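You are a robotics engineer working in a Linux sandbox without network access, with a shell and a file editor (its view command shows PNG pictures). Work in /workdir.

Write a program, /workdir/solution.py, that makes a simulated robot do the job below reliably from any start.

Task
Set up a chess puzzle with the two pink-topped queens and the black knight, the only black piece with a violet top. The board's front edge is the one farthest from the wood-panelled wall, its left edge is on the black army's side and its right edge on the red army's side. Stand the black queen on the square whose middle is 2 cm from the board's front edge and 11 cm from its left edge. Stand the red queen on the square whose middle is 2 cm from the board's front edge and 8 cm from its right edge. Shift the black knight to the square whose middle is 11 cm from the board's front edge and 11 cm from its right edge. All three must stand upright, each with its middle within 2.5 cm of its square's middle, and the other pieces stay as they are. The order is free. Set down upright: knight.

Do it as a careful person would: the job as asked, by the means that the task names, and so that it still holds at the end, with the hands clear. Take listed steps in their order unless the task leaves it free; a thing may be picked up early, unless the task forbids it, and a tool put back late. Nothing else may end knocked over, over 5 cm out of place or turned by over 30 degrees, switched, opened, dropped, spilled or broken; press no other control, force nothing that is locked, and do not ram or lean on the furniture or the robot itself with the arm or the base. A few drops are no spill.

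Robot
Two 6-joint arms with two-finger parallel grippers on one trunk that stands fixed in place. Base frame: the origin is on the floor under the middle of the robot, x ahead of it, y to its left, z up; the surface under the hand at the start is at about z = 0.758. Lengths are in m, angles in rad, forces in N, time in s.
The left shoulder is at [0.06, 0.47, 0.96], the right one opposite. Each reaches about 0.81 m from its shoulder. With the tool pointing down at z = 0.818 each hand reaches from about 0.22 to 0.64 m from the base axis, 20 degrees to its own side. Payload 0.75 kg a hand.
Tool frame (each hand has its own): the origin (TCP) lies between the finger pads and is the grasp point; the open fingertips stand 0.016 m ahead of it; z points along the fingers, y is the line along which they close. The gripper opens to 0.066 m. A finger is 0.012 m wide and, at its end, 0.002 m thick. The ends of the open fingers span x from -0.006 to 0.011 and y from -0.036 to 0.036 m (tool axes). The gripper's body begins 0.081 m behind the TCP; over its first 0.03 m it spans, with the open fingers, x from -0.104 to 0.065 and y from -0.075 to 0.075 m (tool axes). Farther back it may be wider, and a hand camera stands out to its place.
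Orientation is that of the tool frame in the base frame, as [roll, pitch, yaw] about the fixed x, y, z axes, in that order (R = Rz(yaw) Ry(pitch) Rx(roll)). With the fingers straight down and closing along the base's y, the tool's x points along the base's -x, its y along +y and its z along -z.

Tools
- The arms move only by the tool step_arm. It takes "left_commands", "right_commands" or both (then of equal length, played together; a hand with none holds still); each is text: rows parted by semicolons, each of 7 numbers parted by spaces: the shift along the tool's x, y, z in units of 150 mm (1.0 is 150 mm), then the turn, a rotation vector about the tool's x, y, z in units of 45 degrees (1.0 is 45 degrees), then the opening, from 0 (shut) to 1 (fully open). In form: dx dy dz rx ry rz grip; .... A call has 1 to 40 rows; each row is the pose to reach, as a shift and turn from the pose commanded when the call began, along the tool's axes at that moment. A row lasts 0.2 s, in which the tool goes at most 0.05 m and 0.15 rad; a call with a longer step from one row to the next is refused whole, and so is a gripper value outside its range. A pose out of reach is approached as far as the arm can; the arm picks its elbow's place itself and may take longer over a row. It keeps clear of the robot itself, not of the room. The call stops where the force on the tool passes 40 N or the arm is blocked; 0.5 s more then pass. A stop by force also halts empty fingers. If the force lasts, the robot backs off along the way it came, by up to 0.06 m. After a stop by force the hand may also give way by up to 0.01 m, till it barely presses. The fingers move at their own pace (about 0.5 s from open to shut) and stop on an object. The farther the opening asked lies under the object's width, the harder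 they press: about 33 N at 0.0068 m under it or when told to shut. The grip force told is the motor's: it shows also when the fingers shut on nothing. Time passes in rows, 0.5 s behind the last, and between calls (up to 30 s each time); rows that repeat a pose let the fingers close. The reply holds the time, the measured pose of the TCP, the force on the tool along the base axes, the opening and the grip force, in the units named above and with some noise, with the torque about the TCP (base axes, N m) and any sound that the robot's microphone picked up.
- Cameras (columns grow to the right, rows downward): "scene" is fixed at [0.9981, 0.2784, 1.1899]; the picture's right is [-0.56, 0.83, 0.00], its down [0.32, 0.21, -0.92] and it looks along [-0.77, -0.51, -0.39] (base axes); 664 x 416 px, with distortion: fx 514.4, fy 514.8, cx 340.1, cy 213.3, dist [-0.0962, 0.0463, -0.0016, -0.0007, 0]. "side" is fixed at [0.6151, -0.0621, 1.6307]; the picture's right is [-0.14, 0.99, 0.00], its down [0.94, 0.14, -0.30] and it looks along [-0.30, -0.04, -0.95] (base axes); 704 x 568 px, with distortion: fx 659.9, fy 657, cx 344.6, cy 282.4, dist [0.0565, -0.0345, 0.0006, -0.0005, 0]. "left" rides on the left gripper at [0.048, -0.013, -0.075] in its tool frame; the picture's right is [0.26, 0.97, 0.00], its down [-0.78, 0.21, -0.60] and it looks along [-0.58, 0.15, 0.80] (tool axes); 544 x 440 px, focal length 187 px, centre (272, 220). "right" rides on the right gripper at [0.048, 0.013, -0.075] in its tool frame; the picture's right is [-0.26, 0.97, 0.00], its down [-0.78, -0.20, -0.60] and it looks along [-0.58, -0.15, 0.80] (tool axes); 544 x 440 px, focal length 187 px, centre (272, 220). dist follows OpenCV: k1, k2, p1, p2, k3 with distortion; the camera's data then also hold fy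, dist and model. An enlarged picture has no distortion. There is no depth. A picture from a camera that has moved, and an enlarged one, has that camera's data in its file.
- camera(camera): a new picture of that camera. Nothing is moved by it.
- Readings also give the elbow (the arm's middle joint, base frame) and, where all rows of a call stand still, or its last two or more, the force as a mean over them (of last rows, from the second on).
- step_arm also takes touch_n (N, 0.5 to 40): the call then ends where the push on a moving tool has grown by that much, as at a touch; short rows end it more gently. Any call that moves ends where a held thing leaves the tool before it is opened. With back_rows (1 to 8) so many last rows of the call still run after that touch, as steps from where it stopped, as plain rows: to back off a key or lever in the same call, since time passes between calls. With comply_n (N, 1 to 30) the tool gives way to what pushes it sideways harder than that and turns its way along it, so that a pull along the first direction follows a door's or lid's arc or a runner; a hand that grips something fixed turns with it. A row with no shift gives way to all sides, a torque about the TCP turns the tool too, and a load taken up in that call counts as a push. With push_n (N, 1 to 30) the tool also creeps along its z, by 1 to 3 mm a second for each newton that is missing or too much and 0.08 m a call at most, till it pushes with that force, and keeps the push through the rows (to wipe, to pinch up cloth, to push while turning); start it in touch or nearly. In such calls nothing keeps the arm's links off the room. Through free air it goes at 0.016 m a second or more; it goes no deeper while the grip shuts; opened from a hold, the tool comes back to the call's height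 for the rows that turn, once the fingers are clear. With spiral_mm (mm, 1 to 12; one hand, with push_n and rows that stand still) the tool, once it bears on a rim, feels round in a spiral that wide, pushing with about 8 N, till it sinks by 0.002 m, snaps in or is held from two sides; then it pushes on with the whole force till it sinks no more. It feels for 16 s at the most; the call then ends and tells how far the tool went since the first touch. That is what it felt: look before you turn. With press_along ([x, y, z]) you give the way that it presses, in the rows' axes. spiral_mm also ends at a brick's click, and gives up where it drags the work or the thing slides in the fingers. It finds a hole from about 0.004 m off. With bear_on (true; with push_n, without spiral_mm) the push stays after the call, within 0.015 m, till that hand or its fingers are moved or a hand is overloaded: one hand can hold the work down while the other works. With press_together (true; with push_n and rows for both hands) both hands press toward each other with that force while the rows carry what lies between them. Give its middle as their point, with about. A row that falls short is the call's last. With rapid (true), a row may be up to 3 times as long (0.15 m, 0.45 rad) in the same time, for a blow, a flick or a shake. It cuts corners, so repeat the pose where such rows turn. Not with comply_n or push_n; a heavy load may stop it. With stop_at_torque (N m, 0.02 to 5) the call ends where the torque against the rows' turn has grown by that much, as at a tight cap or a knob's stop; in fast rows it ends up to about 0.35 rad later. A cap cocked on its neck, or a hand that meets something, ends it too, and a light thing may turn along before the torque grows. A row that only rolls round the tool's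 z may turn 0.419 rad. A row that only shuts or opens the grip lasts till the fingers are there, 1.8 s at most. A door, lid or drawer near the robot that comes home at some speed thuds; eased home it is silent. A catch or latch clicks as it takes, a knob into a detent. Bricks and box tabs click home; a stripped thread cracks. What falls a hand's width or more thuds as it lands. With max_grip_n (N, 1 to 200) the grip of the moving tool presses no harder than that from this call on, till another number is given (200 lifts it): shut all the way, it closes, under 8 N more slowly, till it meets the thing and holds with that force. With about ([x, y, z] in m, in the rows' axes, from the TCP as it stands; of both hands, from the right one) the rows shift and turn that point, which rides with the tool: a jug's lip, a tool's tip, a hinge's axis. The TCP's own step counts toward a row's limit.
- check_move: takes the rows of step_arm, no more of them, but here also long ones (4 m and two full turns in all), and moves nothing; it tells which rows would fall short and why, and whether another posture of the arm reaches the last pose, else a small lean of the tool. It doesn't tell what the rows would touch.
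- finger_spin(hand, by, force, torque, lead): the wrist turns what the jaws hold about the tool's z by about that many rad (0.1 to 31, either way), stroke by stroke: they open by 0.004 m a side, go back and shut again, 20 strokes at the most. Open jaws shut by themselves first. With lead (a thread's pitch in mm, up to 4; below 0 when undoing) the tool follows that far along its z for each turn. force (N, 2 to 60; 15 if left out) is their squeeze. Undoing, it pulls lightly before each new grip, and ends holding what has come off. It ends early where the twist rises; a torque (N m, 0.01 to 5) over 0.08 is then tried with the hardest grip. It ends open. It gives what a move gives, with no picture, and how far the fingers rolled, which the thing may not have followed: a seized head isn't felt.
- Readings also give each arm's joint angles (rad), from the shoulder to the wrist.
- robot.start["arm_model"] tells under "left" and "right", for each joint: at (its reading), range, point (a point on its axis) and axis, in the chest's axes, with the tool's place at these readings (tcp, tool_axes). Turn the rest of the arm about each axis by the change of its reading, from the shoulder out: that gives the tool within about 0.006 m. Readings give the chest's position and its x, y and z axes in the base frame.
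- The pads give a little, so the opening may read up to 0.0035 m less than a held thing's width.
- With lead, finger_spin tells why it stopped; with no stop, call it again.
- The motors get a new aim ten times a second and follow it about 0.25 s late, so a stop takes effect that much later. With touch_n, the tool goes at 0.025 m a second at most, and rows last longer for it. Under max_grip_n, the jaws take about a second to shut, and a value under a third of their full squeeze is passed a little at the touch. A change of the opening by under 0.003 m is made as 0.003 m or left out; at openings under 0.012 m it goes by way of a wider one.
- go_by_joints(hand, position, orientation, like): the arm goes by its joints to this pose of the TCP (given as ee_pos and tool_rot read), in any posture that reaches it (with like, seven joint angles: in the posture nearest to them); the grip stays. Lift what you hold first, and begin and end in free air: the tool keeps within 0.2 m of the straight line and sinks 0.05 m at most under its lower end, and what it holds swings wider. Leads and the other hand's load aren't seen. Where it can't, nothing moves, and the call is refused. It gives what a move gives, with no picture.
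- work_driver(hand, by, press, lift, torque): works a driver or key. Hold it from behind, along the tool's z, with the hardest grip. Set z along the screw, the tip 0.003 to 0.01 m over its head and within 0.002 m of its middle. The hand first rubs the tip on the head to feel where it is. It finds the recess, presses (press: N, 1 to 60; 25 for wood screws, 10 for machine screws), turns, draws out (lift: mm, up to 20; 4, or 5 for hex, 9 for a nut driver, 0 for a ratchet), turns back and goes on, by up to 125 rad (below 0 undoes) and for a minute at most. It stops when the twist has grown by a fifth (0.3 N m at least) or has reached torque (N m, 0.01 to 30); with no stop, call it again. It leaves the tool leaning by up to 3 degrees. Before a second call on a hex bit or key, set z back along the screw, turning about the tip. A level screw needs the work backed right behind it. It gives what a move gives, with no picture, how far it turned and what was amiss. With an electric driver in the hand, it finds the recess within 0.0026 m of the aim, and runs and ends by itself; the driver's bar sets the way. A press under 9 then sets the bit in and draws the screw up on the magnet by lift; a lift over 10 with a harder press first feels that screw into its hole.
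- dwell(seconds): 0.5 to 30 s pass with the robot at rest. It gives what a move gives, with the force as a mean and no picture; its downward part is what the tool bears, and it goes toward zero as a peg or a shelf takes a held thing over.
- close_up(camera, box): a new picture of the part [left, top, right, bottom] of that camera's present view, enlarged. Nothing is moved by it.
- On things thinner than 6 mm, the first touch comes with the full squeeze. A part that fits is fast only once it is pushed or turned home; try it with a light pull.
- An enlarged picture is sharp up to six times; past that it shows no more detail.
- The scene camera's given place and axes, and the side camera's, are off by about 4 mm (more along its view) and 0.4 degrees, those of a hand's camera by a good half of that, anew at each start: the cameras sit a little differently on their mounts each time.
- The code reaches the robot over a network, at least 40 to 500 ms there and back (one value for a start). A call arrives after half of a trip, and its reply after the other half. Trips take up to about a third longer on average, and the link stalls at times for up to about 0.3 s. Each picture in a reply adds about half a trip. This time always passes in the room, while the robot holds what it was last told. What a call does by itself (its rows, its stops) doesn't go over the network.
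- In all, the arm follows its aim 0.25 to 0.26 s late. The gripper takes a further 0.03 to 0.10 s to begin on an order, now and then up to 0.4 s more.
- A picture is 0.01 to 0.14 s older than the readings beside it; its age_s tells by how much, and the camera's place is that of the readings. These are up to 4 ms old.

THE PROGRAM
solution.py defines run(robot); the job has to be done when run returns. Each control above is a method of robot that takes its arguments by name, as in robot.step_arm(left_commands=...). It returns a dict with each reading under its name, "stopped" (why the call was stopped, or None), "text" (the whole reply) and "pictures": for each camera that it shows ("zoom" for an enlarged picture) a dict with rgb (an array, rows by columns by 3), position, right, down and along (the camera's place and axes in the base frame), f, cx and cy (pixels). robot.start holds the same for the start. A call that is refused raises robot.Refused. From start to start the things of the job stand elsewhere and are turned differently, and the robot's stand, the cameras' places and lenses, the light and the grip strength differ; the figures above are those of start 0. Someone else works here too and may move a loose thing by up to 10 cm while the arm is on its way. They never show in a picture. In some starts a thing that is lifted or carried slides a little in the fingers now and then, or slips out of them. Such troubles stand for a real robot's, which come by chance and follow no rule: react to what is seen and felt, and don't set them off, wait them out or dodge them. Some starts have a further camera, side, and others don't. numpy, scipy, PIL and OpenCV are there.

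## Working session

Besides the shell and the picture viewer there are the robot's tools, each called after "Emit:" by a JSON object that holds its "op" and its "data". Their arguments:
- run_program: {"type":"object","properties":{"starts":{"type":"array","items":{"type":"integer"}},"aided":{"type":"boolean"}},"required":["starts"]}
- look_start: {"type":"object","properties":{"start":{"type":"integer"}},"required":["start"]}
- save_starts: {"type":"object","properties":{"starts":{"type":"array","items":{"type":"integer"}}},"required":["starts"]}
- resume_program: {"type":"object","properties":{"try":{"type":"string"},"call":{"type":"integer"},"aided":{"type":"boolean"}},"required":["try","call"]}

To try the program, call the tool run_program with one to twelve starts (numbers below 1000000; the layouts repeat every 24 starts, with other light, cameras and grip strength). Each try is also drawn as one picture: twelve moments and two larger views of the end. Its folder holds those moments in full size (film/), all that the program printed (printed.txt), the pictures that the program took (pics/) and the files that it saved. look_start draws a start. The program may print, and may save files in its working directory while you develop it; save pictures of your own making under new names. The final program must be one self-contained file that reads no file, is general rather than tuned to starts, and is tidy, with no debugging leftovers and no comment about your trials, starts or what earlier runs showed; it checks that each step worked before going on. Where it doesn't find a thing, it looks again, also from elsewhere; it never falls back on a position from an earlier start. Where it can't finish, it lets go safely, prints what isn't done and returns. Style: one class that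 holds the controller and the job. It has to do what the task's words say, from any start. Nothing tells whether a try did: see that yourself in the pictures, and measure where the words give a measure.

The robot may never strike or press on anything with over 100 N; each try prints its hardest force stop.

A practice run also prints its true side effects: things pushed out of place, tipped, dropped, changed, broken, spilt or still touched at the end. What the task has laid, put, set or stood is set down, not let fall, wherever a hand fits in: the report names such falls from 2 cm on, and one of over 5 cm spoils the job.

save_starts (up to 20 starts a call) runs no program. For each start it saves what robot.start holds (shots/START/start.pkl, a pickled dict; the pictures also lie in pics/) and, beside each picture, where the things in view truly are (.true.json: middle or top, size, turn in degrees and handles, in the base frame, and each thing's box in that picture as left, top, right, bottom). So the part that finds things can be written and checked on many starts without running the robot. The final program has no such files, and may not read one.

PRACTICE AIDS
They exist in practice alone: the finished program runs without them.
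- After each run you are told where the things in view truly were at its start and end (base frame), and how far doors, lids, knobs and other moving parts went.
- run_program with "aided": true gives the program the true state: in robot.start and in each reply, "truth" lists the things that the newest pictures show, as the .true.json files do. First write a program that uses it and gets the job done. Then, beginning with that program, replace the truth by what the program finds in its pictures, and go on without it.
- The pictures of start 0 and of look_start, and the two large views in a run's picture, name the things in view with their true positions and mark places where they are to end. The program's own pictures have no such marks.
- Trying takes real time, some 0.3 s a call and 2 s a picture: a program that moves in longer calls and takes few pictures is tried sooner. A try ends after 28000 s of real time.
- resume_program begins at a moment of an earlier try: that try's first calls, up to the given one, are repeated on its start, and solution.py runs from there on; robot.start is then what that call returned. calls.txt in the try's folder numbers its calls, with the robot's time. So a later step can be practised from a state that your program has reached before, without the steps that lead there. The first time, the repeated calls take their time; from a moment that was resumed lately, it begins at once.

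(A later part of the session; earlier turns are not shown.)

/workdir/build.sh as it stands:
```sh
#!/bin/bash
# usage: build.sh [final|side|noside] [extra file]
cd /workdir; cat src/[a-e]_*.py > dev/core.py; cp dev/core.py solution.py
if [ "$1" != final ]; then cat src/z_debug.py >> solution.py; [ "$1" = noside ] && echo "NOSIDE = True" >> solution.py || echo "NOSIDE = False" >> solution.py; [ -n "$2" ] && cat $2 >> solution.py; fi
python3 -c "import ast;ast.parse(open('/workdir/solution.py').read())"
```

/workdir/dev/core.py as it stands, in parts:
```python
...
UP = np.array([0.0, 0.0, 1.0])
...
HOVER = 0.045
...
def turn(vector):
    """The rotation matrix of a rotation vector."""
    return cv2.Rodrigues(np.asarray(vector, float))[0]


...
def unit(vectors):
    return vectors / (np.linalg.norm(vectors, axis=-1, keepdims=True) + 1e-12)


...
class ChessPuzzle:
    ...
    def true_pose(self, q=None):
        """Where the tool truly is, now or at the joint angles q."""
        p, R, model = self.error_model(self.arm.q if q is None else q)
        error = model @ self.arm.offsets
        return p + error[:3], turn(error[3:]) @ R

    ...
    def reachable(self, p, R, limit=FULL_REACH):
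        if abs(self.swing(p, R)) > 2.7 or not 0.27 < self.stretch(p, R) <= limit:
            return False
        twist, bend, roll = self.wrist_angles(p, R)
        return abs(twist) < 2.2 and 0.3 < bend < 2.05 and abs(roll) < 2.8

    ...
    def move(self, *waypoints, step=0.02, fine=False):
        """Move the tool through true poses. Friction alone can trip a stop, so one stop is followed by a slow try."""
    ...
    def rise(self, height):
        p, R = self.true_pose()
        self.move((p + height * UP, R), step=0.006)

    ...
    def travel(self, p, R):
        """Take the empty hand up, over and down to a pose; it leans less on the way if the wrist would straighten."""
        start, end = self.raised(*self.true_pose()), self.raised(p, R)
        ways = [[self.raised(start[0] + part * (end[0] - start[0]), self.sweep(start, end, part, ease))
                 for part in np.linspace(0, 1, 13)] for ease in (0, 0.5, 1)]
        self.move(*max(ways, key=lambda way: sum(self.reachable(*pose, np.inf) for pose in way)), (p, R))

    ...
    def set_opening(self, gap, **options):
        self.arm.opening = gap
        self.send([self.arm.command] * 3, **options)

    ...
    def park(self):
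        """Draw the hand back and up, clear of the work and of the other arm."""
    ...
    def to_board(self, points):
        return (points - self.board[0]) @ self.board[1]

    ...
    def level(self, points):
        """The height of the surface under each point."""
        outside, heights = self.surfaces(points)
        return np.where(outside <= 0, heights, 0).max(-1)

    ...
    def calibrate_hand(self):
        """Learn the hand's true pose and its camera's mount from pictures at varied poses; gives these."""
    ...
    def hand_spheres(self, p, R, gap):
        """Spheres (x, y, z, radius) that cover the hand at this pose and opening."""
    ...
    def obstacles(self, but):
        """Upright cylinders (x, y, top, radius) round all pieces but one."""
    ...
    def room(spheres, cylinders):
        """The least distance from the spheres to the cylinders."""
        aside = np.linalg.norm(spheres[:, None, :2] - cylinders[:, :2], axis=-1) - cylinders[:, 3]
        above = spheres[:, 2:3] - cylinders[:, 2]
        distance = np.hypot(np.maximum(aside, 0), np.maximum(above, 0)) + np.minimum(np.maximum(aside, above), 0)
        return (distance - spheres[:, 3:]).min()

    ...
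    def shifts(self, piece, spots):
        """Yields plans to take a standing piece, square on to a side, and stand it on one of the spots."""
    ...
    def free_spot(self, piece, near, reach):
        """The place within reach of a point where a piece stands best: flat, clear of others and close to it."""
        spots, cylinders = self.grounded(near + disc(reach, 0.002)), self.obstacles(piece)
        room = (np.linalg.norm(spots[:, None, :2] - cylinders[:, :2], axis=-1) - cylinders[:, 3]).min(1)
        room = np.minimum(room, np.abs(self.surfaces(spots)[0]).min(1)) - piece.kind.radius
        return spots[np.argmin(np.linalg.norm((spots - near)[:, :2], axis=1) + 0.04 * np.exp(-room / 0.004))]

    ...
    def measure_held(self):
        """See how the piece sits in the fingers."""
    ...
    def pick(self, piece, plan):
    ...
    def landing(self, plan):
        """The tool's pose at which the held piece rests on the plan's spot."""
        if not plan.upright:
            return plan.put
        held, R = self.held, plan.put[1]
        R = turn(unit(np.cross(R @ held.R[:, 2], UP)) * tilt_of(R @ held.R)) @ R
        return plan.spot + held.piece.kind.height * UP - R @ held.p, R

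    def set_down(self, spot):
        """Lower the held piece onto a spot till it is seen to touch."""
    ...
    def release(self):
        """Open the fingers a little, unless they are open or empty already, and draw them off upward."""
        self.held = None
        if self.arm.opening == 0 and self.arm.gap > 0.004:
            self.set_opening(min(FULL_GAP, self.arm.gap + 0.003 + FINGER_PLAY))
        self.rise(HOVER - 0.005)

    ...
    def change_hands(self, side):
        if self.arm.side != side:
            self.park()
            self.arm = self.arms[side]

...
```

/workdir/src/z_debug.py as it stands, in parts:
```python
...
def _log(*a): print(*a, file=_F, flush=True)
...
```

Emit:
{"op": "run_program", "data": {"starts": [107,109,111,112,116,117,118,119,125,131,133,140]}}

```text
start 107: the program ran to its end; ended at 231 s after 144 calls; force stops 0; side effects: none; picture: runs/013_start107/film.png
truly, at the start (base frame, m): chess knight middle [0.603, -0.182, 0.798], turned -123.0 degrees; chess square e5 top [0.58, -0.249, 0.778], turned -135.0 degrees; chess queen middle [0.48, 0.006, 0.763], turned -116.0 degrees; chess square h4 top [0.541, -0.166, 0.778], turned -135.0 degrees; chess queen middle [0.361, -0.106, 0.763], turned -44.0 degrees; chess square h6 top [0.501, -0.209, 0.778], turned -135.0 degrees; chess knight middle [0.48, -0.272, 0.798], turned -105.0 degrees; chess rook middle [0.461, -0.252, 0.795], turned -136.0 degrees; chess bishop middle [0.5, -0.288, 0.798], turned -49.0 degrees; chess king middle [0.519, -0.308, 0.803], turned -93.0 degrees; chess pawn middle [0.483, -0.23, 0.793], turned -143.0 degrees; chess pawn middle [0.5, -0.247, 0.793], turned 175.0 degrees; chess pawn middle [0.52, -0.267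, 0.793], turned -80.0 degrees; chess bishop middle [0.56, -0.349, 0.798], turned -77.0 degrees; chess knight middle [0.582, -0.369, 0.798], turned -77.0 degrees; chess pawn middle [0.58, -0.327, 0.793], turned -65.0 degrees
truly, at the end (base frame, m): chess knight middle [0.583, -0.248, 0.798], turned -84.0 degrees; chess square e5 top [0.58, -0.249, 0.778], turned -135.0 degrees; chess queen middle [0.539, -0.166, 0.801], turned -144.0 degrees; chess square h4 top [0.541, -0.166, 0.778], turned -135.0 degrees; chess queen middle [0.503, -0.207, 0.801], turned -66.0 degrees; chess square h6 top [0.501, -0.209, 0.778], turned -135.0 degrees; chess rook middle [0.461, -0.252, 0.795], turned -136.0 degrees; chess knight middle [0.48, -0.272, 0.798], turned -105.0 degrees; chess pawn middle [0.483, -0.23, 0.793], turned -143.0 degrees; chess bishop middle [0.5, -0.288, 0.798], turned -49.0 degrees; chess pawn middle [0.5, -0.247, 0.793], turned 175.0 degrees; chess king middle [0.519, -0.308, 0.803], turned -93.0 degrees; chess pawn middle [0.52, -0.267, 0.793], turned -80.0 degrees; chess bishop middle [0.56, -0.349, 0.798], turned -77.0 degrees; chess board middle [0.558, -0.293, 0.769], turned -135.0 degrees; chess pawn middle [0.583, -0.288, 0.793], turned -141.0 degrees
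truly, parts that move: chess board half turns from 0 (shut) to 180 (open) degrees: 0 at the start, 0 to 0 on the way, -0 at the end

start 109: the program ran to its end; ended at 212 s after 146 calls; force stops 0; side effects: none; picture: runs/013_start109/film.png
truly, at the start (base frame, m): chess knight middle [0.639, -0.147, 0.798], turned -123.0 degrees; chess square e5 top [0.615, -0.213, 0.778], turned -135.0 degrees; chess queen middle [0.479, 0.031, 0.763], turned 116.0 degrees; chess square h4 top [0.577, -0.13, 0.778], turned -135.0 degrees; chess queen middle [0.433, -0.032, 0.763], turned 67.0 degrees; chess square h6 top [0.536, -0.174, 0.778], turned -135.0 degrees; chess rook middle [0.497, -0.217, 0.795], turned -136.0 degrees; chess knight middle [0.516, -0.237, 0.798], turned -105.0 degrees; chess pawn middle [0.519, -0.194, 0.793], turned -143.0 degrees; chess bishop middle [0.535, -0.253, 0.798], turned -49.0 degrees; chess pawn middle [0.535, -0.212, 0.793], turned 175.0 degrees; chess king middle [0.554, -0.273, 0.803], turned -93.0 degrees; chess pawn middle [0.556, -0.231, 0.793], turned -80.0 degrees; chess pawn middle [0.616, -0.092, 0.793], turned -97.0 degrees; chess rook middle [0.632, -0.069, 0.795], turned -135.0 degrees; chess bishop middle [0.595, -0.314, 0.798], turned -77.0 degrees
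truly, at the end (base frame, m): chess knight middle [0.618, -0.213, 0.798], turned -91.0 degrees; chess square e5 top [0.615, -0.213, 0.778], turned -135.0 degrees; chess queen middle [0.577, -0.129, 0.801], turned 96.0 degrees; chess square h4 top [0.577, -0.13, 0.778], turned -135.0 degrees; chess queen middle [0.538, -0.172, 0.801], turned 60.0 degrees; chess square h6 top [0.536, -0.174, 0.778], turned -135.0 degrees; chess rook middle [0.497, -0.217, 0.795], turned -136.0 degrees; chess knight middle [0.516, -0.237, 0.798], turned -105.0 degrees; chess pawn middle [0.519, -0.194, 0.793], turned -143.0 degrees; chess bishop middle [0.535, -0.253, 0.798], turned -49.0 degrees; chess pawn middle [0.535, -0.212, 0.793], turned 175.0 degrees; chess king middle [0.554, -0.273, 0.803], turned -93.0 degrees; chess pawn middle [0.556, -0.231, 0.793], turned -80.0 degrees; chess bishop middle [0.595, -0.314, 0.798], turned -77.0 degrees
truly, parts that move: chess board half turns from 0 (shut) to 180 (open) degrees: 0 at the start, 0 to 0 on the way, -0 at the end

start 111: the program ran to its end; ended at 210 s after 146 calls; force stops 0; side effects: none; picture: runs/013_start111/film.png
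truly, at the start (base frame, m): chess knight middle [0.603, -0.182, 0.798], turned -123.0 degrees; chess square e5 top [0.58, -0.249, 0.778], turned -135.0 degrees; chess queen middle [0.466, -0.028, 0.763], turned 38.0 degrees; chess square h4 top [0.541, -0.166, 0.778], turned -135.0 degrees; chess queen middle [0.354, -0.146, 0.763], turned 61.0 degrees; chess square h6 top [0.501, -0.209, 0.778], turned -135.0 degrees; chess king middle [0.519, -0.308, 0.803], turned -93.0 degrees; chess knight middle [0.48, -0.272, 0.798], turned -105.0 degrees; chess bishop middle [0.5, -0.288, 0.798], turned -49.0 degrees; chess rook middle [0.461, -0.252, 0.795], turned -136.0 degrees; chess pawn middle [0.5, -0.247, 0.793], turned 175.0 degrees; chess pawn middle [0.52, -0.267, 0.793], turned -80.0 degrees; chess pawn middle [0.483, -0.23, 0.793], turned -143.0 degrees; chess bishop middle [0.56, -0.349, 0.798], turned -77.0 degrees; chess knight middle [0.582, -0.369, 0.798], turned -77.0 degrees; chess pawn middle [0.58, -0.327, 0.793], turned -65.0 degrees
truly, at the end (base frame, m): chess knight middle [0.582, -0.249, 0.798], turned -84.0 degrees; chess square e5 top [0.58, -0.249, 0.778], turned -135.0 degrees; chess queen middle [0.539, -0.165, 0.801], turned 30.0 degrees; chess square h4 top [0.541, -0.166, 0.778], turned -135.0 degrees; chess queen middle [0.502, -0.207, 0.801], turned 53.0 degrees; chess square h6 top [0.501, -0.209, 0.778], turned -135.0 degrees; chess rook middle [0.461, -0.252, 0.795], turned -136.0 degrees; chess knight middle [0.48, -0.272, 0.798], turned -105.0 degrees; chess pawn middle [0.483, -0.23, 0.793], turned -143.0 degrees; chess bishop middle [0.5, -0.288, 0.798], turned -49.0 degrees; chess pawn middle [0.5, -0.247, 0.793],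 turned 175.0 degrees; chess king middle [0.519, -0.308, 0.803], turned -93.0 degrees; chess pawn middle [0.52, -0.267, 0.793], turned -80.0 degrees; chess bishop middle [0.56, -0.349, 0.798], turned -77.0 degrees; chess board middle [0.558, -0.293, 0.769], turned -135.0 degrees; chess pawn middle [0.583, -0.288, 0.793], turned -141.0 degrees
truly, parts that move: chess board half turns from 0 (shut) to 180 (open) degrees: 0 at the start, 0 to 0 on the way, -0 at the end

start 112: the program ran to its end; ended at 202 s after 146 calls; force stops 0; side effects: none; picture: runs/013_start112/film.png
truly, at the start (base frame, m): chess knight middle [0.639, -0.147, 0.798], turned -123.0 degrees; chess square e5 top [0.615, -0.213, 0.778], turned -135.0 degrees; chess queen middle [0.504, 0.059, 0.763], turned 130.0 degrees; chess square h4 top [0.577, -0.13, 0.778], turned -135.0 degrees; chess queen middle [0.362, -0.083, 0.763], turned 79.0 degrees; chess square h6 top [0.536, -0.174, 0.778], turned -135.0 degrees; chess rook middle [0.497, -0.217, 0.795], turned -136.0 degrees; chess knight middle [0.516, -0.237, 0.798], turned -105.0 degrees; chess pawn middle [0.519, -0.194, 0.793], turned -143.0 degrees; chess bishop middle [0.535, -0.253, 0.798], turned -49.0 degrees; chess pawn middle [0.535, -0.212, 0.793], turned 175.0 degrees; chess king middle [0.554, -0.273, 0.803], turned -93.0 degrees; chess pawn middle [0.556, -0.231, 0.793], turned -80.0 degrees; chess bishop middle [0.595, -0.314, 0.798], turned -77.0 degrees; chess board middle [0.593, -0.257, 0.769], turned -135.0 degrees; chess pawn middle [0.618, -0.253, 0.793], turned -141.0 degrees
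truly, at the end (base frame, m): chess knight middle [0.618, -0.213, 0.798], turned -91.0 degrees; chess square e5 top [0.615, -0.213, 0.778], turned -135.0 degrees; chess queen middle [0.577, -0.129, 0.801], turned 83.0 degrees; chess square h4 top [0.577, -0.13, 0.778], turned -135.0 degrees; chess queen middle [0.538, -0.172, 0.801], turned 54.0 degrees; chess square h6 top [0.536, -0.174, 0.778], turned -135.0 degrees; chess rook middle [0.497, -0.217, 0.795], turned -136.0 degrees; chess knight middle [0.516, -0.237, 0.798], turned -105.0 degrees; chess bishop middle [0.535, -0.253, 0.798], turned -49.0 degrees; chess pawn middle [0.519, -0.194, 0.793], turned -143.0 degrees; chess pawn middle [0.535, -0.212, 0.793], turned 175.0 degrees; chess king middle [0.554, -0.273, 0.803], turned -93.0 degrees; chess pawn middle [0.556, -0.231, 0.793], turned -80.0 degrees; chess bishop middle [0.595, -0.314, 0.798], turned -77.0 degrees
truly, parts that move: chess board half turns from 0 (shut) to 180 (open) degrees: 0 at the start, 0 to 0 on the way, -0 at the end

start 116: the program ran to its end; ended at 211 s after 144 calls; force stops 0; side effects: none; picture: runs/013_start116/film.png
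truly, at the start (base frame, m): chess knight middle [0.639, -0.147, 0.798], turned -123.0 degrees; chess square e5 top [0.615, -0.213, 0.778], turned -135.0 degrees; chess queen middle [0.482, 0.033, 0.763], turned -54.0 degrees; chess square h4 top [0.577, -0.13, 0.778], turned -135.0 degrees; chess queen middle [0.423, -0.031, 0.763], turned 69.0 degrees; chess square h6 top [0.536, -0.174, 0.778], turned -135.0 degrees; chess knight middle [0.516, -0.237, 0.798], turned -105.0 degrees; chess rook middle [0.497, -0.217, 0.795], turned -136.0 degrees; chess bishop middle [0.535, -0.253, 0.798], turned -49.0 degrees; chess king middle [0.554, -0.273, 0.803], turned -93.0 degrees; chess pawn middle [0.535, -0.212, 0.793], turned 175.0 degrees; chess pawn middle [0.519, -0.194, 0.793], turned -143.0 degrees; chess pawn middle [0.556, -0.231, 0.793], turned -80.0 degrees; chess bishop middle [0.595, -0.314, 0.798], turned -77.0 degrees; chess knight middle [0.618, -0.334, 0.798], turned -77.0 degrees; chess pawn middle [0.616, -0.291, 0.793], turned -65.0 degrees
truly, at the end (base frame, m): chess knight middle [0.619, -0.212, 0.798], turned -90.0 degrees; chess square e5 top [0.615, -0.213, 0.778], turned -135.0 degrees; chess queen middle [0.578, -0.129, 0.801], turned -83.0 degrees; chess square h4 top [0.577, -0.13, 0.778], turned -135.0 degrees; chess queen middle [0.538, -0.171, 0.801], turned 55.0 degrees; chess square h6 top [0.536, -0.174, 0.778], turned -135.0 degrees; chess rook middle [0.497, -0.217, 0.795], turned -136.0 degrees; chess knight middle [0.516, -0.237, 0.798], turned -105.0 degrees; chess pawn middle [0.519, -0.194, 0.793], turned -143.0 degrees; chess bishop middle [0.535, -0.253, 0.798], turned -49.0 degrees; chess pawn middle [0.535,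 -0.212, 0.793], turned 175.0 degrees; chess king middle [0.554, -0.273, 0.803], turned -93.0 degrees; chess pawn middle [0.556, -0.231, 0.793], turned -80.0 degrees; chess bishop middle [0.595, -0.314, 0.798], turned -77.0 degrees
truly, parts that move: chess board half turns from 0 (shut) to 180 (open) degrees: 0 at the start, 0 to 0 on the way, -0 at the end

start 117: the program ran to its end; ended at 262 s after 146 calls; force stops 0; side effects: none; picture: runs/013_start117/film.png
truly, at the start (base frame, m): chess knight middle [0.603, -0.182, 0.798], turned -123.0 degrees; chess square e5 top [0.58, -0.249, 0.778], turned -135.0 degrees; chess queen middle [0.467, -0.012, 0.763], turned -31.0 degrees; chess square h4 top [0.541, -0.166, 0.778], turned -135.0 degrees; chess queen middle [0.414, -0.073, 0.763], turned -127.0 degrees; chess square h6 top [0.501, -0.209, 0.778], turned -135.0 degrees; chess knight middle [0.48, -0.272, 0.798], turned -105.0 degrees; chess bishop middle [0.5, -0.288, 0.798], turned -49.0 degrees; chess king middle [0.519, -0.308, 0.803], turned -93.0 degrees; chess rook middle [0.461, -0.252, 0.795], turned -136.0 degrees; chess pawn middle [0.5, -0.247, 0.793], turned 175.0 degrees; chess pawn middle [0.52, -0.267, 0.793], turned -80.0 degrees; chess pawn middle [0.483, -0.23, 0.793], turned -143.0 degrees; chess bishop middle [0.56, -0.349, 0.798], turned -77.0 degrees; chess pawn middle [0.583, -0.288, 0.793], turned -141.0 degrees; chess pawn middle [0.58, -0.327, 0.793], turned -65.0 degrees
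truly, at the end (base frame, m): chess knight middle [0.583, -0.249, 0.798], turned -87.0 degrees; chess square e5 top [0.58, -0.249, 0.778], turned -135.0 degrees; chess queen middle [0.541, -0.165, 0.801], turned -24.0 degrees; chess square h4 top [0.541, -0.166, 0.778], turned -135.0 degrees; chess queen middle [0.504, -0.206, 0.801], turned -126.0 degrees; chess square h6 top [0.501, -0.209, 0.778], turned -135.0 degrees; chess rook middle [0.461, -0.252, 0.795], turned -136.0 degrees; chess knight middle [0.48, -0.272, 0.798], turned -105.0 degrees; chess pawn middle [0.483, -0.23, 0.793], turned -143.0 degrees; chess bishop middle [0.5, -0.288, 0.798], turned -49.0 degrees; chess pawn middle [0.5, -0.247, 0.793], turned 175.0 degrees; chess king middle [0.519, -0.308, 0.803], turned -93.0 degrees; chess pawn middle [0.52, -0.267, 0.793], turned -80.0 degrees; chess bishop middle [0.56, -0.349, 0.798], turned -77.0 degrees; chess board middle [0.558, -0.293, 0.769], turned -135.0 degrees; chess pawn middle [0.583, -0.288, 0.793], turned -141.0 degrees
truly, parts that move: chess board half turns from 0 (shut) to 180 (open) degrees: 0 at the start, 0 to 0 on the way, -0 at the end

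start 118: the program ran to its end; ended at 206 s after 144 calls; force stops 0; side effects: none; picture: runs/013_start118/film.png
truly, at the start (base frame, m): chess knight middle [0.639, -0.147, 0.798], turned -123.0 degrees; chess square e5 top [0.615, -0.213, 0.778], turned -135.0 degrees; chess queen middle [0.491, 0.048, 0.763], turned -43.0 degrees; chess square h4 top [0.577, -0.13, 0.778], turned -135.0 degrees; chess queen middle [0.366, -0.054, 0.763], turned 152.0 degrees; chess square h6 top [0.536, -0.174, 0.778], turned -135.0 degrees; chess rook middle [0.497, -0.217, 0.795], turned -136.0 degrees; chess knight middle [0.516, -0.237, 0.798], turned -105.0 degrees; chess pawn middle [0.519, -0.194, 0.793], turned -143.0 degrees; chess bishop middle [0.535, -0.253, 0.798], turned -49.0 degrees; chess pawn middle [0.535, -0.212, 0.793], turned 175.0 degrees; chess king middle [0.554, -0.273, 0.803], turned -93.0 degrees; chess pawn middle [0.556, -0.231, 0.793], turned -80.0 degrees; chess bishop middle [0.595, -0.314, 0.798], turned -77.0 degrees; chess pawn middle [0.616, -0.092, 0.793], turned -97.0 degrees; chess rook middle [0.632, -0.069, 0.795], turned -135.0 degrees
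truly, at the end (base frame, m): chess knight middle [0.618, -0.214, 0.798], turned -91.0 degrees; chess square e5 top [0.615, -0.213, 0.778], turned -135.0 degrees; chess queen middle [0.578, -0.129, 0.801], turned -84.0 degrees; chess square h4 top [0.577, -0.13, 0.778], turned -135.0 degrees; chess queen middle [0.54, -0.171, 0.801], turned 174.0 degrees; chess square h6 top [0.536, -0.174, 0.778], turned -135.0 degrees; chess rook middle [0.497, -0.217, 0.795], turned -136.0 degrees; chess knight middle [0.516, -0.237, 0.798], turned -105.0 degrees; chess pawn middle [0.519, -0.194, 0.793], turned -143.0 degrees; chess bishop middle [0.535, -0.253, 0.798], turned -49.0 degrees; chess pawn middle [0.535, -0.212, 0.793], turned 175.0 degrees; chess king middle [0.554, -0.273, 0.803], turned -93.0 degrees; chess pawn middle [0.556, -0.231, 0.793], turned -80.0 degrees; chess bishop middle [0.595, -0.314, 0.798], turned -77.0 degrees
truly, parts that move: chess board half turns from 0 (shut) to 180 (open) degrees: 0 at the start, 0 to 0 on the way, -0 at the end

start 119: the program ran to its end; ended at 210 s after 147 calls; force stops 0; side effects: none; picture: runs/013_start119/film.png
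truly, at the start (base frame, m): chess knight middle [0.639, -0.147, 0.798], turned -123.0 degrees; chess square e5 top [0.615, -0.213, 0.778], turned -135.0 degrees; chess queen middle [0.498, 0.048, 0.763], turned -129.0 degrees; chess square h4 top [0.577, -0.13, 0.778], turned -135.0 degrees; chess queen middle [0.393, -0.082, 0.763], turned 66.0 degrees; chess square h6 top [0.536, -0.174, 0.778], turned -135.0 degrees; chess knight middle [0.516, -0.237, 0.798], turned -105.0 degrees; chess bishop middle [0.535, -0.253, 0.798], turned -49.0 degrees; chess rook middle [0.497, -0.217, 0.795], turned -136.0 degrees; chess king middle [0.554, -0.273, 0.803], turned -93.0 degrees; chess pawn middle [0.535, -0.212, 0.793], turned 175.0 degrees; chess pawn middle [0.519, -0.194, 0.793], turned -143.0 degrees; chess pawn middle [0.556, -0.231, 0.793], turned -80.0 degrees; chess bishop middle [0.595, -0.314, 0.798], turned -77.0 degrees; chess knight middle [0.618, -0.334, 0.798], turned -77.0 degrees; chess pawn middle [0.616, -0.291, 0.793], turned -65.0 degrees
truly, at the end (base frame, m): chess knight middle [0.618, -0.213, 0.798], turned -85.0 degrees; chess square e5 top [0.615, -0.213, 0.778], turned -135.0 degrees; chess queen middle [0.575, -0.131, 0.801], turned -144.0 degrees; chess square h4 top [0.577, -0.13, 0.778], turned -135.0 degrees; chess queen middle [0.538, -0.17, 0.801], turned 54.0 degrees; chess square h6 top [0.536, -0.174, 0.778], turned -135.0 degrees; chess rook middle [0.497, -0.217, 0.795], turned -136.0 degrees; chess knight middle [0.516, -0.237, 0.798], turned -105.0 degrees; chess pawn middle [0.519, -0.194, 0.793], turned -143.0 degrees; chess bishop middle [0.535, -0.253, 0.798], turned -49.0 degrees; chess pawn middle [0.535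, -0.212, 0.793], turned 175.0 degrees; chess king middle [0.554, -0.273, 0.803], turned -93.0 degrees; chess pawn middle [0.556, -0.231, 0.793], turned -80.0 degrees; chess bishop middle [0.595, -0.314, 0.798], turned -77.0 degrees
truly, parts that move: chess board half turns from 0 (shut) to 180 (open) degrees: 0 at the start, 0 to 0 on the way, -0 at the end

start 125: the program ran to its end; ended at 251 s after 142 calls; force stops 0; side effects: none; picture: runs/013_start125/film.png
truly, at the start (base frame, m): chess knight middle [0.671, -0.131, 0.798], turned 29.0 degrees; chess square e5 top [0.651, -0.178, 0.778], turned -135.0 degrees; chess queen middle [0.54, 0.059, 0.763], turned 178.0 degrees; chess square h4 top [0.612, -0.095, 0.778], turned -135.0 degrees; chess queen middle [0.43, -0.037, 0.763], turned 65.0 degrees; chess square h6 top [0.571, -0.138, 0.778], turned -135.0 degrees; chess rook middle [0.532, -0.181, 0.795], turned -136.0 degrees; chess knight middle [0.551, -0.202, 0.798], turned -105.0 degrees; chess bishop middle [0.571, -0.217, 0.798], turned -49.0 degrees; chess king middle [0.589, -0.237, 0.803], turned -93.0 degrees; chess pawn middle [0.554, -0.159, 0.793], turned -143.0 degrees; chess pawn middle [0.57, -0.176, 0.793], turned 175.0 degrees; chess pawn middle [0.591, -0.196, 0.793], turned -80.0 degrees; chess bishop middle [0.63, -0.279, 0.798], turned -77.0 degrees; chess knight middle [0.653, -0.298, 0.798], turned -77.0 degrees; chess pawn middle [0.651, -0.256, 0.793], turned -65.0 degrees
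truly, at the end (base frame, m): chess knight middle [0.653, -0.178, 0.798], turned -19.0 degrees; chess square e5 top [0.651, -0.178, 0.778], turned -135.0 degrees; chess queen middle [0.612, -0.094, 0.801], turned 149.0 degrees; chess square h4 top [0.612, -0.095, 0.778], turned -135.0 degrees; chess queen middle [0.57, -0.137, 0.801], turned 61.0 degrees; chess square h6 top [0.571, -0.138, 0.778], turned -135.0 degrees; chess rook middle [0.532, -0.181, 0.795], turned -136.0 degrees; chess knight middle [0.551, -0.202, 0.798], turned -105.0 degrees; chess bishop middle [0.571, -0.217, 0.798], turned -49.0 degrees; chess pawn middle [0.554, -0.159, 0.793], turned -143.0 degrees; chess king middle [0.589, -0.237, 0.803], turned -93.0 degrees; chess pawn middle [0.57, -0.176, 0.793], turned 175.0 degrees
truly, parts that move: chess board half turns from 0 (shut) to 180 (open) degrees: 0 at the start, 0 to 0 on the way, -0 at the end

start 131: the program ran to its end; ended at 241 s after 143 calls; force stops 0; side effects: none; picture: runs/013_start131/film.png
truly, at the start (base frame, m): chess knight middle [0.603, -0.182, 0.798], turned -123.0 degrees; chess square e5 top [0.58, -0.249, 0.778], turned -135.0 degrees; chess queen middle [0.48, 0.006, 0.763], turned -116.0 degrees; chess square h4 top [0.541, -0.166, 0.778], turned -135.0 degrees; chess queen middle [0.361, -0.106, 0.763], turned -44.0 degrees; chess square h6 top [0.501, -0.209, 0.778], turned -135.0 degrees; chess knight middle [0.48, -0.272, 0.798], turned -105.0 degrees; chess rook middle [0.461, -0.252, 0.795], turned -136.0 degrees; chess bishop middle [0.5, -0.288, 0.798], turned -49.0 degrees; chess king middle [0.519, -0.308, 0.803], turned -93.0 degrees; chess pawn middle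 [0.483, -0.23, 0.793], turned -143.0 degrees; chess pawn middle [0.5, -0.247, 0.793], turned 175.0 degrees; chess pawn middle [0.52, -0.267, 0.793], turned -80.0 degrees; chess bishop middle [0.56, -0.349, 0.798], turned -77.0 degrees; chess knight middle [0.582, -0.369, 0.798], turned -77.0 degrees; chess pawn middle [0.58, -0.327, 0.793], turned -65.0 degrees
truly, at the end (base frame, m): chess knight middle [0.582, -0.249, 0.798], turned -85.0 degrees; chess square e5 top [0.58, -0.249, 0.778], turned -135.0 degrees; chess queen middle [0.54, -0.165, 0.801], turned -150.0 degrees; chess square h4 top [0.541, -0.166, 0.778], turned -135.0 degrees; chess queen middle [0.504, -0.206, 0.801], turned -66.0 degrees; chess square h6 top [0.501, -0.209, 0.778], turned -135.0 degrees; chess rook middle [0.461, -0.252, 0.795], turned -136.0 degrees; chess knight middle [0.48, -0.272, 0.798], turned -105.0 degrees; chess pawn middle [0.483, -0.23, 0.793], turned -143.0 degrees; chess bishop middle [0.5, -0.288, 0.798], turned -49.0 degrees; chess pawn middle [0.5, -0.247, 0.793], turned 175.0 degrees; chess king middle [0.519, -0.308, 0.803], turned -93.0 degrees; chess pawn middle [0.52, -0.267, 0.793], turned -80.0 degrees; chess bishop middle [0.56, -0.349, 0.798], turned -77.0 degrees; chess board middle [0.558, -0.293, 0.769], turned -135.0 degrees; chess pawn middle [0.583, -0.288, 0.793], turned -141.0 degrees
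truly, parts that move: chess board half turns from 0 (shut) to 180 (open) degrees: 0 at the start, 0 to 0 on the way, -0 at the end

start 133: the program ran to its end; ended at 244 s after 147 calls; force stops 0; side effects: none; picture: runs/013_start133/film.png
truly, at the start (base frame, m): chess knight middle [0.639, -0.147, 0.798], turned -123.0 degrees; chess square e5 top [0.615, -0.213, 0.778], turned -135.0 degrees; chess queen middle [0.479, 0.031, 0.763], turned 116.0 degrees; chess square h4 top [0.577, -0.13, 0.778], turned -135.0 degrees; chess queen middle [0.433, -0.032, 0.763], turned 67.0 degrees; chess square h6 top [0.536, -0.174, 0.778], turned -135.0 degrees; chess rook middle [0.497, -0.217, 0.795], turned -136.0 degrees; chess knight middle [0.516, -0.237, 0.798], turned -105.0 degrees; chess pawn middle [0.519, -0.194, 0.793], turned -143.0 degrees; chess bishop middle [0.535, -0.253, 0.798], turned -49.0 degrees; chess pawn middle [0.535, -0.212, 0.793], turned 175.0 degrees; chess king middle [0.554, -0.273, 0.803], turned -93.0 degrees; chess pawn middle [0.556, -0.231, 0.793], turned -80.0 degrees; chess bishop middle [0.595, -0.314, 0.798], turned -77.0 degrees; chess board middle [0.593, -0.257, 0.769], turned -135.0 degrees; chess pawn middle [0.618, -0.253, 0.793], turned -141.0 degrees
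truly, at the end (base frame, m): chess knight middle [0.618, -0.213, 0.798], turned -91.0 degrees; chess square e5 top [0.615, -0.213, 0.778], turned -135.0 degrees; chess queen middle [0.577, -0.129, 0.801], turned 90.0 degrees; chess square h4 top [0.577, -0.13, 0.778], turned -135.0 degrees; chess queen middle [0.539, -0.171, 0.801], turned 54.0 degrees; chess square h6 top [0.536, -0.174, 0.778], turned -135.0 degrees; chess rook middle [0.497, -0.217, 0.795], turned -136.0 degrees; chess knight middle [0.516, -0.237, 0.798], turned -105.0 degrees; chess pawn middle [0.519, -0.194, 0.793], turned -143.0 degrees; chess bishop middle [0.535, -0.253, 0.798], turned -49.0 degrees; chess pawn middle [0.535, -0.212, 0.793], turned 175.0 degrees; chess king middle [0.554, -0.273, 0.803], turned -93.0 degrees; chess pawn middle [0.556, -0.231, 0.793], turned -80.0 degrees; chess bishop middle [0.595, -0.314, 0.798], turned -77.0 degrees
truly, parts that move: chess board half turns from 0 (shut) to 180 (open) degrees: 0 at the start, 0 to 0 on the way, -0 at the end

start 140: the program ran to its end; ended at 208 s after 144 calls; force stops 0; side effects: none; picture: runs/013_start140/film.png
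truly, at the start (base frame, m): chess knight middle [0.639, -0.147, 0.798], turned -123.0 degrees; chess square e5 top [0.615, -0.213, 0.778], turned -135.0 degrees; chess queen middle [0.482, 0.033, 0.763], turned -54.0 degrees; chess square h4 top [0.577, -0.13, 0.778], turned -135.0 degrees; chess queen middle [0.423, -0.031, 0.763], turned 69.0 degrees; chess square h6 top [0.536, -0.174, 0.778], turned -135.0 degrees; chess king middle [0.554, -0.273, 0.803], turned -93.0 degrees; chess bishop middle [0.535, -0.253, 0.798], turned -49.0 degrees; chess knight middle [0.516, -0.237, 0.798], turned -105.0 degrees; chess rook middle [0.497, -0.217, 0.795], turned -136.0 degrees; chess bishop middle [0.595, -0.314, 0.798], turned -77.0 degrees; chess knight middle [0.618, -0.334, 0.798], turned -77.0 degrees; chess pawn middle [0.556, -0.231, 0.793], turned -80.0 degrees; chess pawn middle [0.535, -0.212, 0.793], turned 175.0 degrees; chess pawn middle [0.519, -0.194, 0.793], turned -143.0 degrees; chess pawn middle [0.616, -0.291, 0.793], turned -65.0 degrees
truly, at the end (base frame, m): chess knight middle [0.618, -0.214, 0.798], turned -90.0 degrees; chess square e5 top [0.615, -0.213, 0.778], turned -135.0 degrees; chess queen middle [0.578, -0.129, 0.801], turned -84.0 degrees; chess square h4 top [0.577, -0.13, 0.778], turned -135.0 degrees; chess queen middle [0.539, -0.171, 0.801], turned 60.0 degrees; chess square h6 top [0.536, -0.174, 0.778], turned -135.0 degrees; chess rook middle [0.497, -0.217, 0.795], turned -136.0 degrees; chess knight middle [0.516, -0.237, 0.798], turned -105.0 degrees; chess bishop middle [0.535, -0.253, 0.798], turned -49.0 degrees; chess pawn middle [0.519, -0.194, 0.793], turned -143.0 degrees; chess pawn middle [0.535,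 -0.212, 0.793], turned 175.0 degrees; chess king middle [0.554, -0.273, 0.803], turned -93.0 degrees; chess pawn middle [0.556, -0.231, 0.793], turned -80.0 degrees
truly, parts that move: chess board half turns from 0 (shut) to 180 (open) degrees: 0 at the start, 0 to 0 on the way, -0 at the end
```

```bash
cd /workdir; rm -rf src_ok2; cp -r src src_ok2; cat runs/013*/printed.txt; for d in runs/013*; do echo "$d $(grep watch $d/log.txt | awk '{print $3}' | sort | uniq -c | tr '\n' ' ') $(grep map_pieces $d/log.txt | awk '{printf "%s ",$4}')"; grep -E "RAISED|STOP|SOUND|False|Error" $d/log.txt | cut -c1-200 | head; done
cat > dev/slides.py <<'E'
import sys,re,numpy as np
for d in sys.argv[1:]:
    seq=[];out=[]
    for l in open(d+'/log.txt'):
        if 'measure_held' in l and 'axis' in l:
            v=[float(x) for x in re.findall(r'-?\d+\.?\d*',l)[:7]]; seq.append(v)
        if ' advance ' in l or 'let_go' in l:
            if seq:
                s=np.array(seq); dd=np.linalg.norm(np.diff(s[:,1:4],axis=0),axis=1)
                ax=np.degrees(np.linalg.norm(s[:,4:7]-s[0,4:7],axis=1)/100)
                out.append('tot %.1f max %.1f@%d ang %.0f'%(np.linalg.norm(s[-1,1:4]-s[0,1:4]),dd.max(initial=0),dd.argmax() if len(dd) else 0,ax.max()))
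            seq=[]
    print(d,' | '.join(out))
E
python3 dev/slides.py runs/01[0-3]*
```

```text
runs/013_start107      19 31  29 31 31 
runs/013_start109      19 31  29 31 31 
runs/013_start111      19 31  31 31 31 
runs/013_start112      19 31  31 31 31 
runs/013_start116      19 31  29 31 31 
runs/013_start117      19 31  32 31 31 
runs/013_start118      19 31  30 31 31 
runs/013_start119      19 31  31 31 31 
runs/013_start125      19 31  32 31 31 
runs/013_start131      19 31  32 31 31 
runs/013_start133      19 31  32 31 31 
runs/013_start140      19 31  28 31 31 
runs/010_start42 
runs/010_start43 
runs/010_start45 
runs/010_start46 
runs/010_start47 
runs/010_start60 
runs/011_start0 tot 0.9 max 1.0@4 ang 1 | tot 0.9 max 0.4@3 ang 1 | tot 0.2 max 0.6@2 ang 1
runs/011_start5 tot 0.8 max 2.1@1 ang 0 | tot 0.3 max 0.8@2 ang 0 | tot 0.1 max 0.3@2 ang 1
runs/012_start27 tot 0.1 max 0.4@1 ang 1 | tot 0.6 max 0.2@5 ang 0 | tot 0.4 max 0.2@5 ang 1
runs/012_start38 tot 1.3 max 1.7@1 ang 1 | tot 1.5 max 1.8@1 ang 1 | tot 0.2 max 0.3@4 ang 1
runs/013_start107 tot 0.1 max 0.5@1 ang 1 | tot 0.3 max 0.2@3 ang 1 | tot 0.0 max 0.2@3 ang 0
runs/013_start109 tot 0.4 max 0.4@1 ang 0 | tot 0.6 max 0.2@2 ang 1 | tot 0.1 max 0.4@2 ang 1
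runs/013_start111 tot 0.1 max 0.6@1 ang 1 | tot 0.2 max 0.2@1 ang 0 | tot 0.2 max 0.2@3 ang 0
runs/013_start112 tot 0.4 max 0.2@1 ang 0 | tot 0.9 max 0.6@0 ang 0 | tot 0.1 max 0.2@2 ang 1
runs/013_start116 tot 0.2 max 0.4@1 ang 1 | tot 1.9 max 2.4@3 ang 1 | tot 4.1 max 4.3@1 ang 2
runs/013_start117 tot 0.2 max 0.4@2 ang 1 | tot 0.6 max 0.2@1 ang 0 | tot 0.0 max 0.1@0 ang 1
runs/013_start118 tot 0.6 max 0.5@1 ang 1 | tot 2.4 max 1.6@5 ang 1 | tot 0.1 max 0.3@3 ang 1
runs/013_start119 tot 0.2 max 0.2@2 ang 0 | tot 2.5 max 3.1@3 ang 1 | tot 0.2 max 0.2@5 ang 1
runs/013_start125 tot 0.4 max 0.6@0 ang 1 | tot 1.2 max 0.7@2 ang 0 | tot 0.1 max 0.1@0 ang 1
runs/013_start131 tot 0.3 max 0.5@1 ang 1 | tot 1.3 max 1.4@2 ang 1 | tot 0.2 max 0.5@3 ang 1
runs/013_start133 tot 0.5 max 0.4@0 ang 1 | tot 0.5 max 0.2@4 ang 0 | tot 0.1 max 0.3@2 ang 0
runs/013_start140 tot 0.6 max 0.6@1 ang 1 | tot 1.9 max 1.9@5 ang 1 | tot 0.0 max 0.2@5 ang 0
```

```bash
cd /workdir && ls shots | head -50 | tr '\n' ' '; cat dev/common.py | head -40; ls shots/0 shots/0/pics; for d in runs/013*; do echo -n "$d "; grep -A3 " survey " $d/log.txt | tail -3 | awk -F'[][]' '{printf "[%s] ",$2}'; echo; done
```

```text
0 1 10 11 12 13 14 15 16 17 18 19 2 20 21 22 23 24 25 26 27 28 29 3 30 31 32 33 34 35 36 37 38 39 4 5 6 7 8 9 import sys, pickle, json, numpy as np, cv2, os
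def load(s): return pickle.load(open(f'/workdir/shots/{s}/start.pkl','rb'))
def truth(s):
    out={}
    for c in ['scene','side','left','right']:
        p=f'/workdir/shots/{s}/pics/000_{c}.true.json'
        if not os.path.exists(p): continue
        for t in json.load(open(p))['things']:
            k=(t['name'],tuple(t.get('centre',t.get('top'))))
            out.setdefault(k,dict(t,cams=[]))['cams'].append(c)
    return list(out.values())
def montage(ims,cols,path,size=None):
    h=max(i.shape[0] for i in ims); w=max(i.shape[1] for i in ims)
    rows=(len(ims)+cols-1)//cols
    M=np.zeros((rows*h,cols*w,3),np.uint8)
    for k,i in enumerate(ims):
        M[k//cols*h:k//cols*h+i.shape[0],k%cols*w:k%cols*w+i.shape[1]]=i
    cv2.imwrite(path,M[...,::-1])
np.set_printoptions(precision=4,suppress=True,linewidth=170)
def proj(c,P):
    v=np.asarray(P,float)-c['position']; z=v@c['along']; x=v@c['right']/z; y=v@c['down']/z
    if 'dist' in c:
        k1,k2,p1,p2,k3=c['dist']; r=x*x+y*y; g=1+k1*r+k2*r*r+k3*r**3
        x,y=x*g+2*p1*x*y+p2*(r+2*x*x),y*g+p1*(r+2*y*y)+2*p2*x*y
    return np.stack([c['cx']+c['f']*x,c['cy']+c.get('fy',c['f'])*y],-1)
def calls(run):
    st,C=pickle.load(open(f'/workdir/runs/{run}/calls.pkl','rb'))
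    return st,C
def pic(C,n):
    "picture of 1-based call n (or the next that has one)"
    while not C[n-1][2]['pictures']: n+=1
    p=list(C[n-1][2]['pictures'].values())[0]
    return dict(p,rgb=cv2.imdecode(p['rgb'],1))
def show(items,cols=3,w=400):
    ims=[]
    for run,ns in items:
        st,C=calls(run)
        for n in ns:
            im=pic(C,n)['rgb']; s=w/im.shape[1]
            im=cv2.resize(im,None,fx=s,fy=s,interpolation=cv2.INTER_AREA); cv2.putText(im,run[4:]+' '+str(n),(4,16),0,0.5,(0,255,255),2); ims.append(im)
shots/0:
pics
start.pkl

shots/0/pics:
000_left.json
000_left.png
000_left.true.json
000_right.json
000_right.png
000_right.true.json
000_scene.json
000_scene.png
000_scene.true.json
000_side.json
000_side.png
000_side.true.json
runs/013_start107 [ 605.2 -172.3  797.1] [484.5  15.8 761.9] [364.4 -94.9 761.9] 
runs/013_start109 [ 637.5 -149.6  800.3] [478.2  26.  765.1] [432.2 -37.8 765.1] 
runs/013_start111 [ 600.2 -185.7  808.1] [464.  -31.8 772.9] [ 351.7 -149.9  772.9] 
runs/013_start112 [ 640.4 -145.8  800.1] [365.4 -83.1 764.9] [506.9  58.4 764.9] 
runs/013_start116 [ 633.3 -148.9  803.4] [478.4  29.3 768.2] [419.3 -33.9 768.2] 
runs/013_start117 [ 600.5 -179.7  799.7] [466.1 -10.5 764.5] [412.4 -70.9 764.5] 
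runs/013_start118 [ 644.6 -143.7  806.8] [496.8  49.4 771.6] [373.3 -52.6 771.6] 
runs/013_start119 [ 640.3 -150.5  798.2] [499.7  42.9 763. ] [395.8 -87.  763. ] 
runs/013_start125 [ 550.2 -207.3  794.6] [ 671.4 -137.   794.6] [538.4  51.9 759.4] 
runs/013_start131 [ 601.6 -183.1  798.5] [479.1   4.  763.3] [ 360.2 -108.2  763.3] 
runs/013_start133 [ 635.5 -157.   796.8] [477.7  20.4 761.6] [431.3 -43.1 761.6] 
runs/013_start140 [ 522.6 -231.4  801. ] [ 645.  -140.6  801. ] [488.9  37.3 765.8] 
```

```bash
cd /workdir && cat > dev/stage.py <<'E'
import copy as _copy
class Staged(ChessPuzzle):
    """Practice only: the robot itself moves, drops or tips a piece, then the job goes on unaware."""
    pending = None
    def survey(self):
        super().survey()
        self.rng = rng = np.random.default_rng(SEED + int(abs(sum(self.robot.start['pictures']['scene']['position'])) * 1e6))
        self.what = WHAT[rng.integers(len(WHAT))]; self.who = WHO[rng.integers(len(WHO))]
        _log('STAGE', self.what, self.who); print('STAGE', self.what, self.who)
        piece = self.named[self.who]
        if self.what in ('moved', 'far'):
            old = piece.p.copy(), piece.R.copy()
            fresh = _copy.deepcopy(self.arms['left'])
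            if self.what == 'far':
                self.change_hands('left'); self.calibrate_hand()
            for _ in range(40):
                d = turn(rng.uniform(0, 6.3) * UP)[:, 0] * rng.uniform(0.02, 0.1)
                if self.what == 'far': d = turn(rng.uniform(-0.6, 0.6) * UP) @ unit((piece.p - self.arms['right'].shoulder) * [1, 1, 0]) * 0.1
                spot = self.free_spot(piece, piece.p + d, 0.015)
                if abs(spot[2] - self.level(piece.p)) > 0.005 and rng.random() < 0.7: continue
                plan = min(self.shifts(piece, [spot]), key=lambda p: p.cost, default=None)
                if plan and plan.cost < 12: break
            print('  to', (self.to_board(spot) * 1000).round(), 'from', (self.to_board(piece.p) * 1000).round())
            self.travel(plan.take[0] + HOVER * UP, plan.take[1]); self.pick(piece, plan); self.carry(self.landing(plan)); self.set_down(spot); self.release()
            piece.p, piece.R = old
            self.park()
            if self.what == 'far':
                a = self.arm; a.mount, a.offsets, a.offset_cov, a.calibrated = fresh.mount, fresh.offsets, fresh.offset_cov, False
                self.arm = self.arms['right']
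            _log('STAGED')
        else: self.pending = piece
    def carry(self, end):
        if self.held.piece is not self.pending: return super().carry(end)
        self.pending = None; rng = self.rng
        route = self.route(end); k = max(1, int(rng.uniform(*PART) * len(route)))
        self.move(*route[:k], step=0.012)
        p, R = self.true_pose(); print('  at', (self.to_board(p) * 1000).round(), k, len(route))
        held, self.held = self.held, None
        if self.what == 'tip':
            for _ in range(50):
                R2 = turn(turn(rng.uniform(0, 6.3) * UP)[:, 0] * 0.6) @ R
                if self.reachable(p + 0.01 * UP, R2) and self.room(self.hand_spheres(p + 0.01 * UP, R2, 0.03), self.obstacles(held.piece)) > 0.003: break
            self.move((p + 0.01 * UP, R2))
            self.set_opening(0.03); self.rise(0.02)
        else:
            self.arm.opening = 0.024
            self.move(*route[k - 1:k + 3], step=0.012)
        self.held = held; self.arm.opening = 0.0
        _log('STAGED')
        self.set_opening(0.0)
        self.measure_held()
        return super().carry(end)
JOB = Staged
E
cat > dev/mk.sh <<'E'
#!/bin/bash
# usage: mk.sh side|noside WHAT WHO [PART] [SEED]
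cd /workdir; (echo "WHAT = '$2'.split(','); WHO = '$3'.split(','); PART = (${4:-0,1}); SEED = ${5:-0}"; cat dev/stage.py) > /tmp/extra.py; ./build.sh $1 /tmp/extra.py
E
chmod +x dev/mk.sh; dev/mk.sh noside moved "black queen,red queen,black knight"
```

```text
(no output)
```

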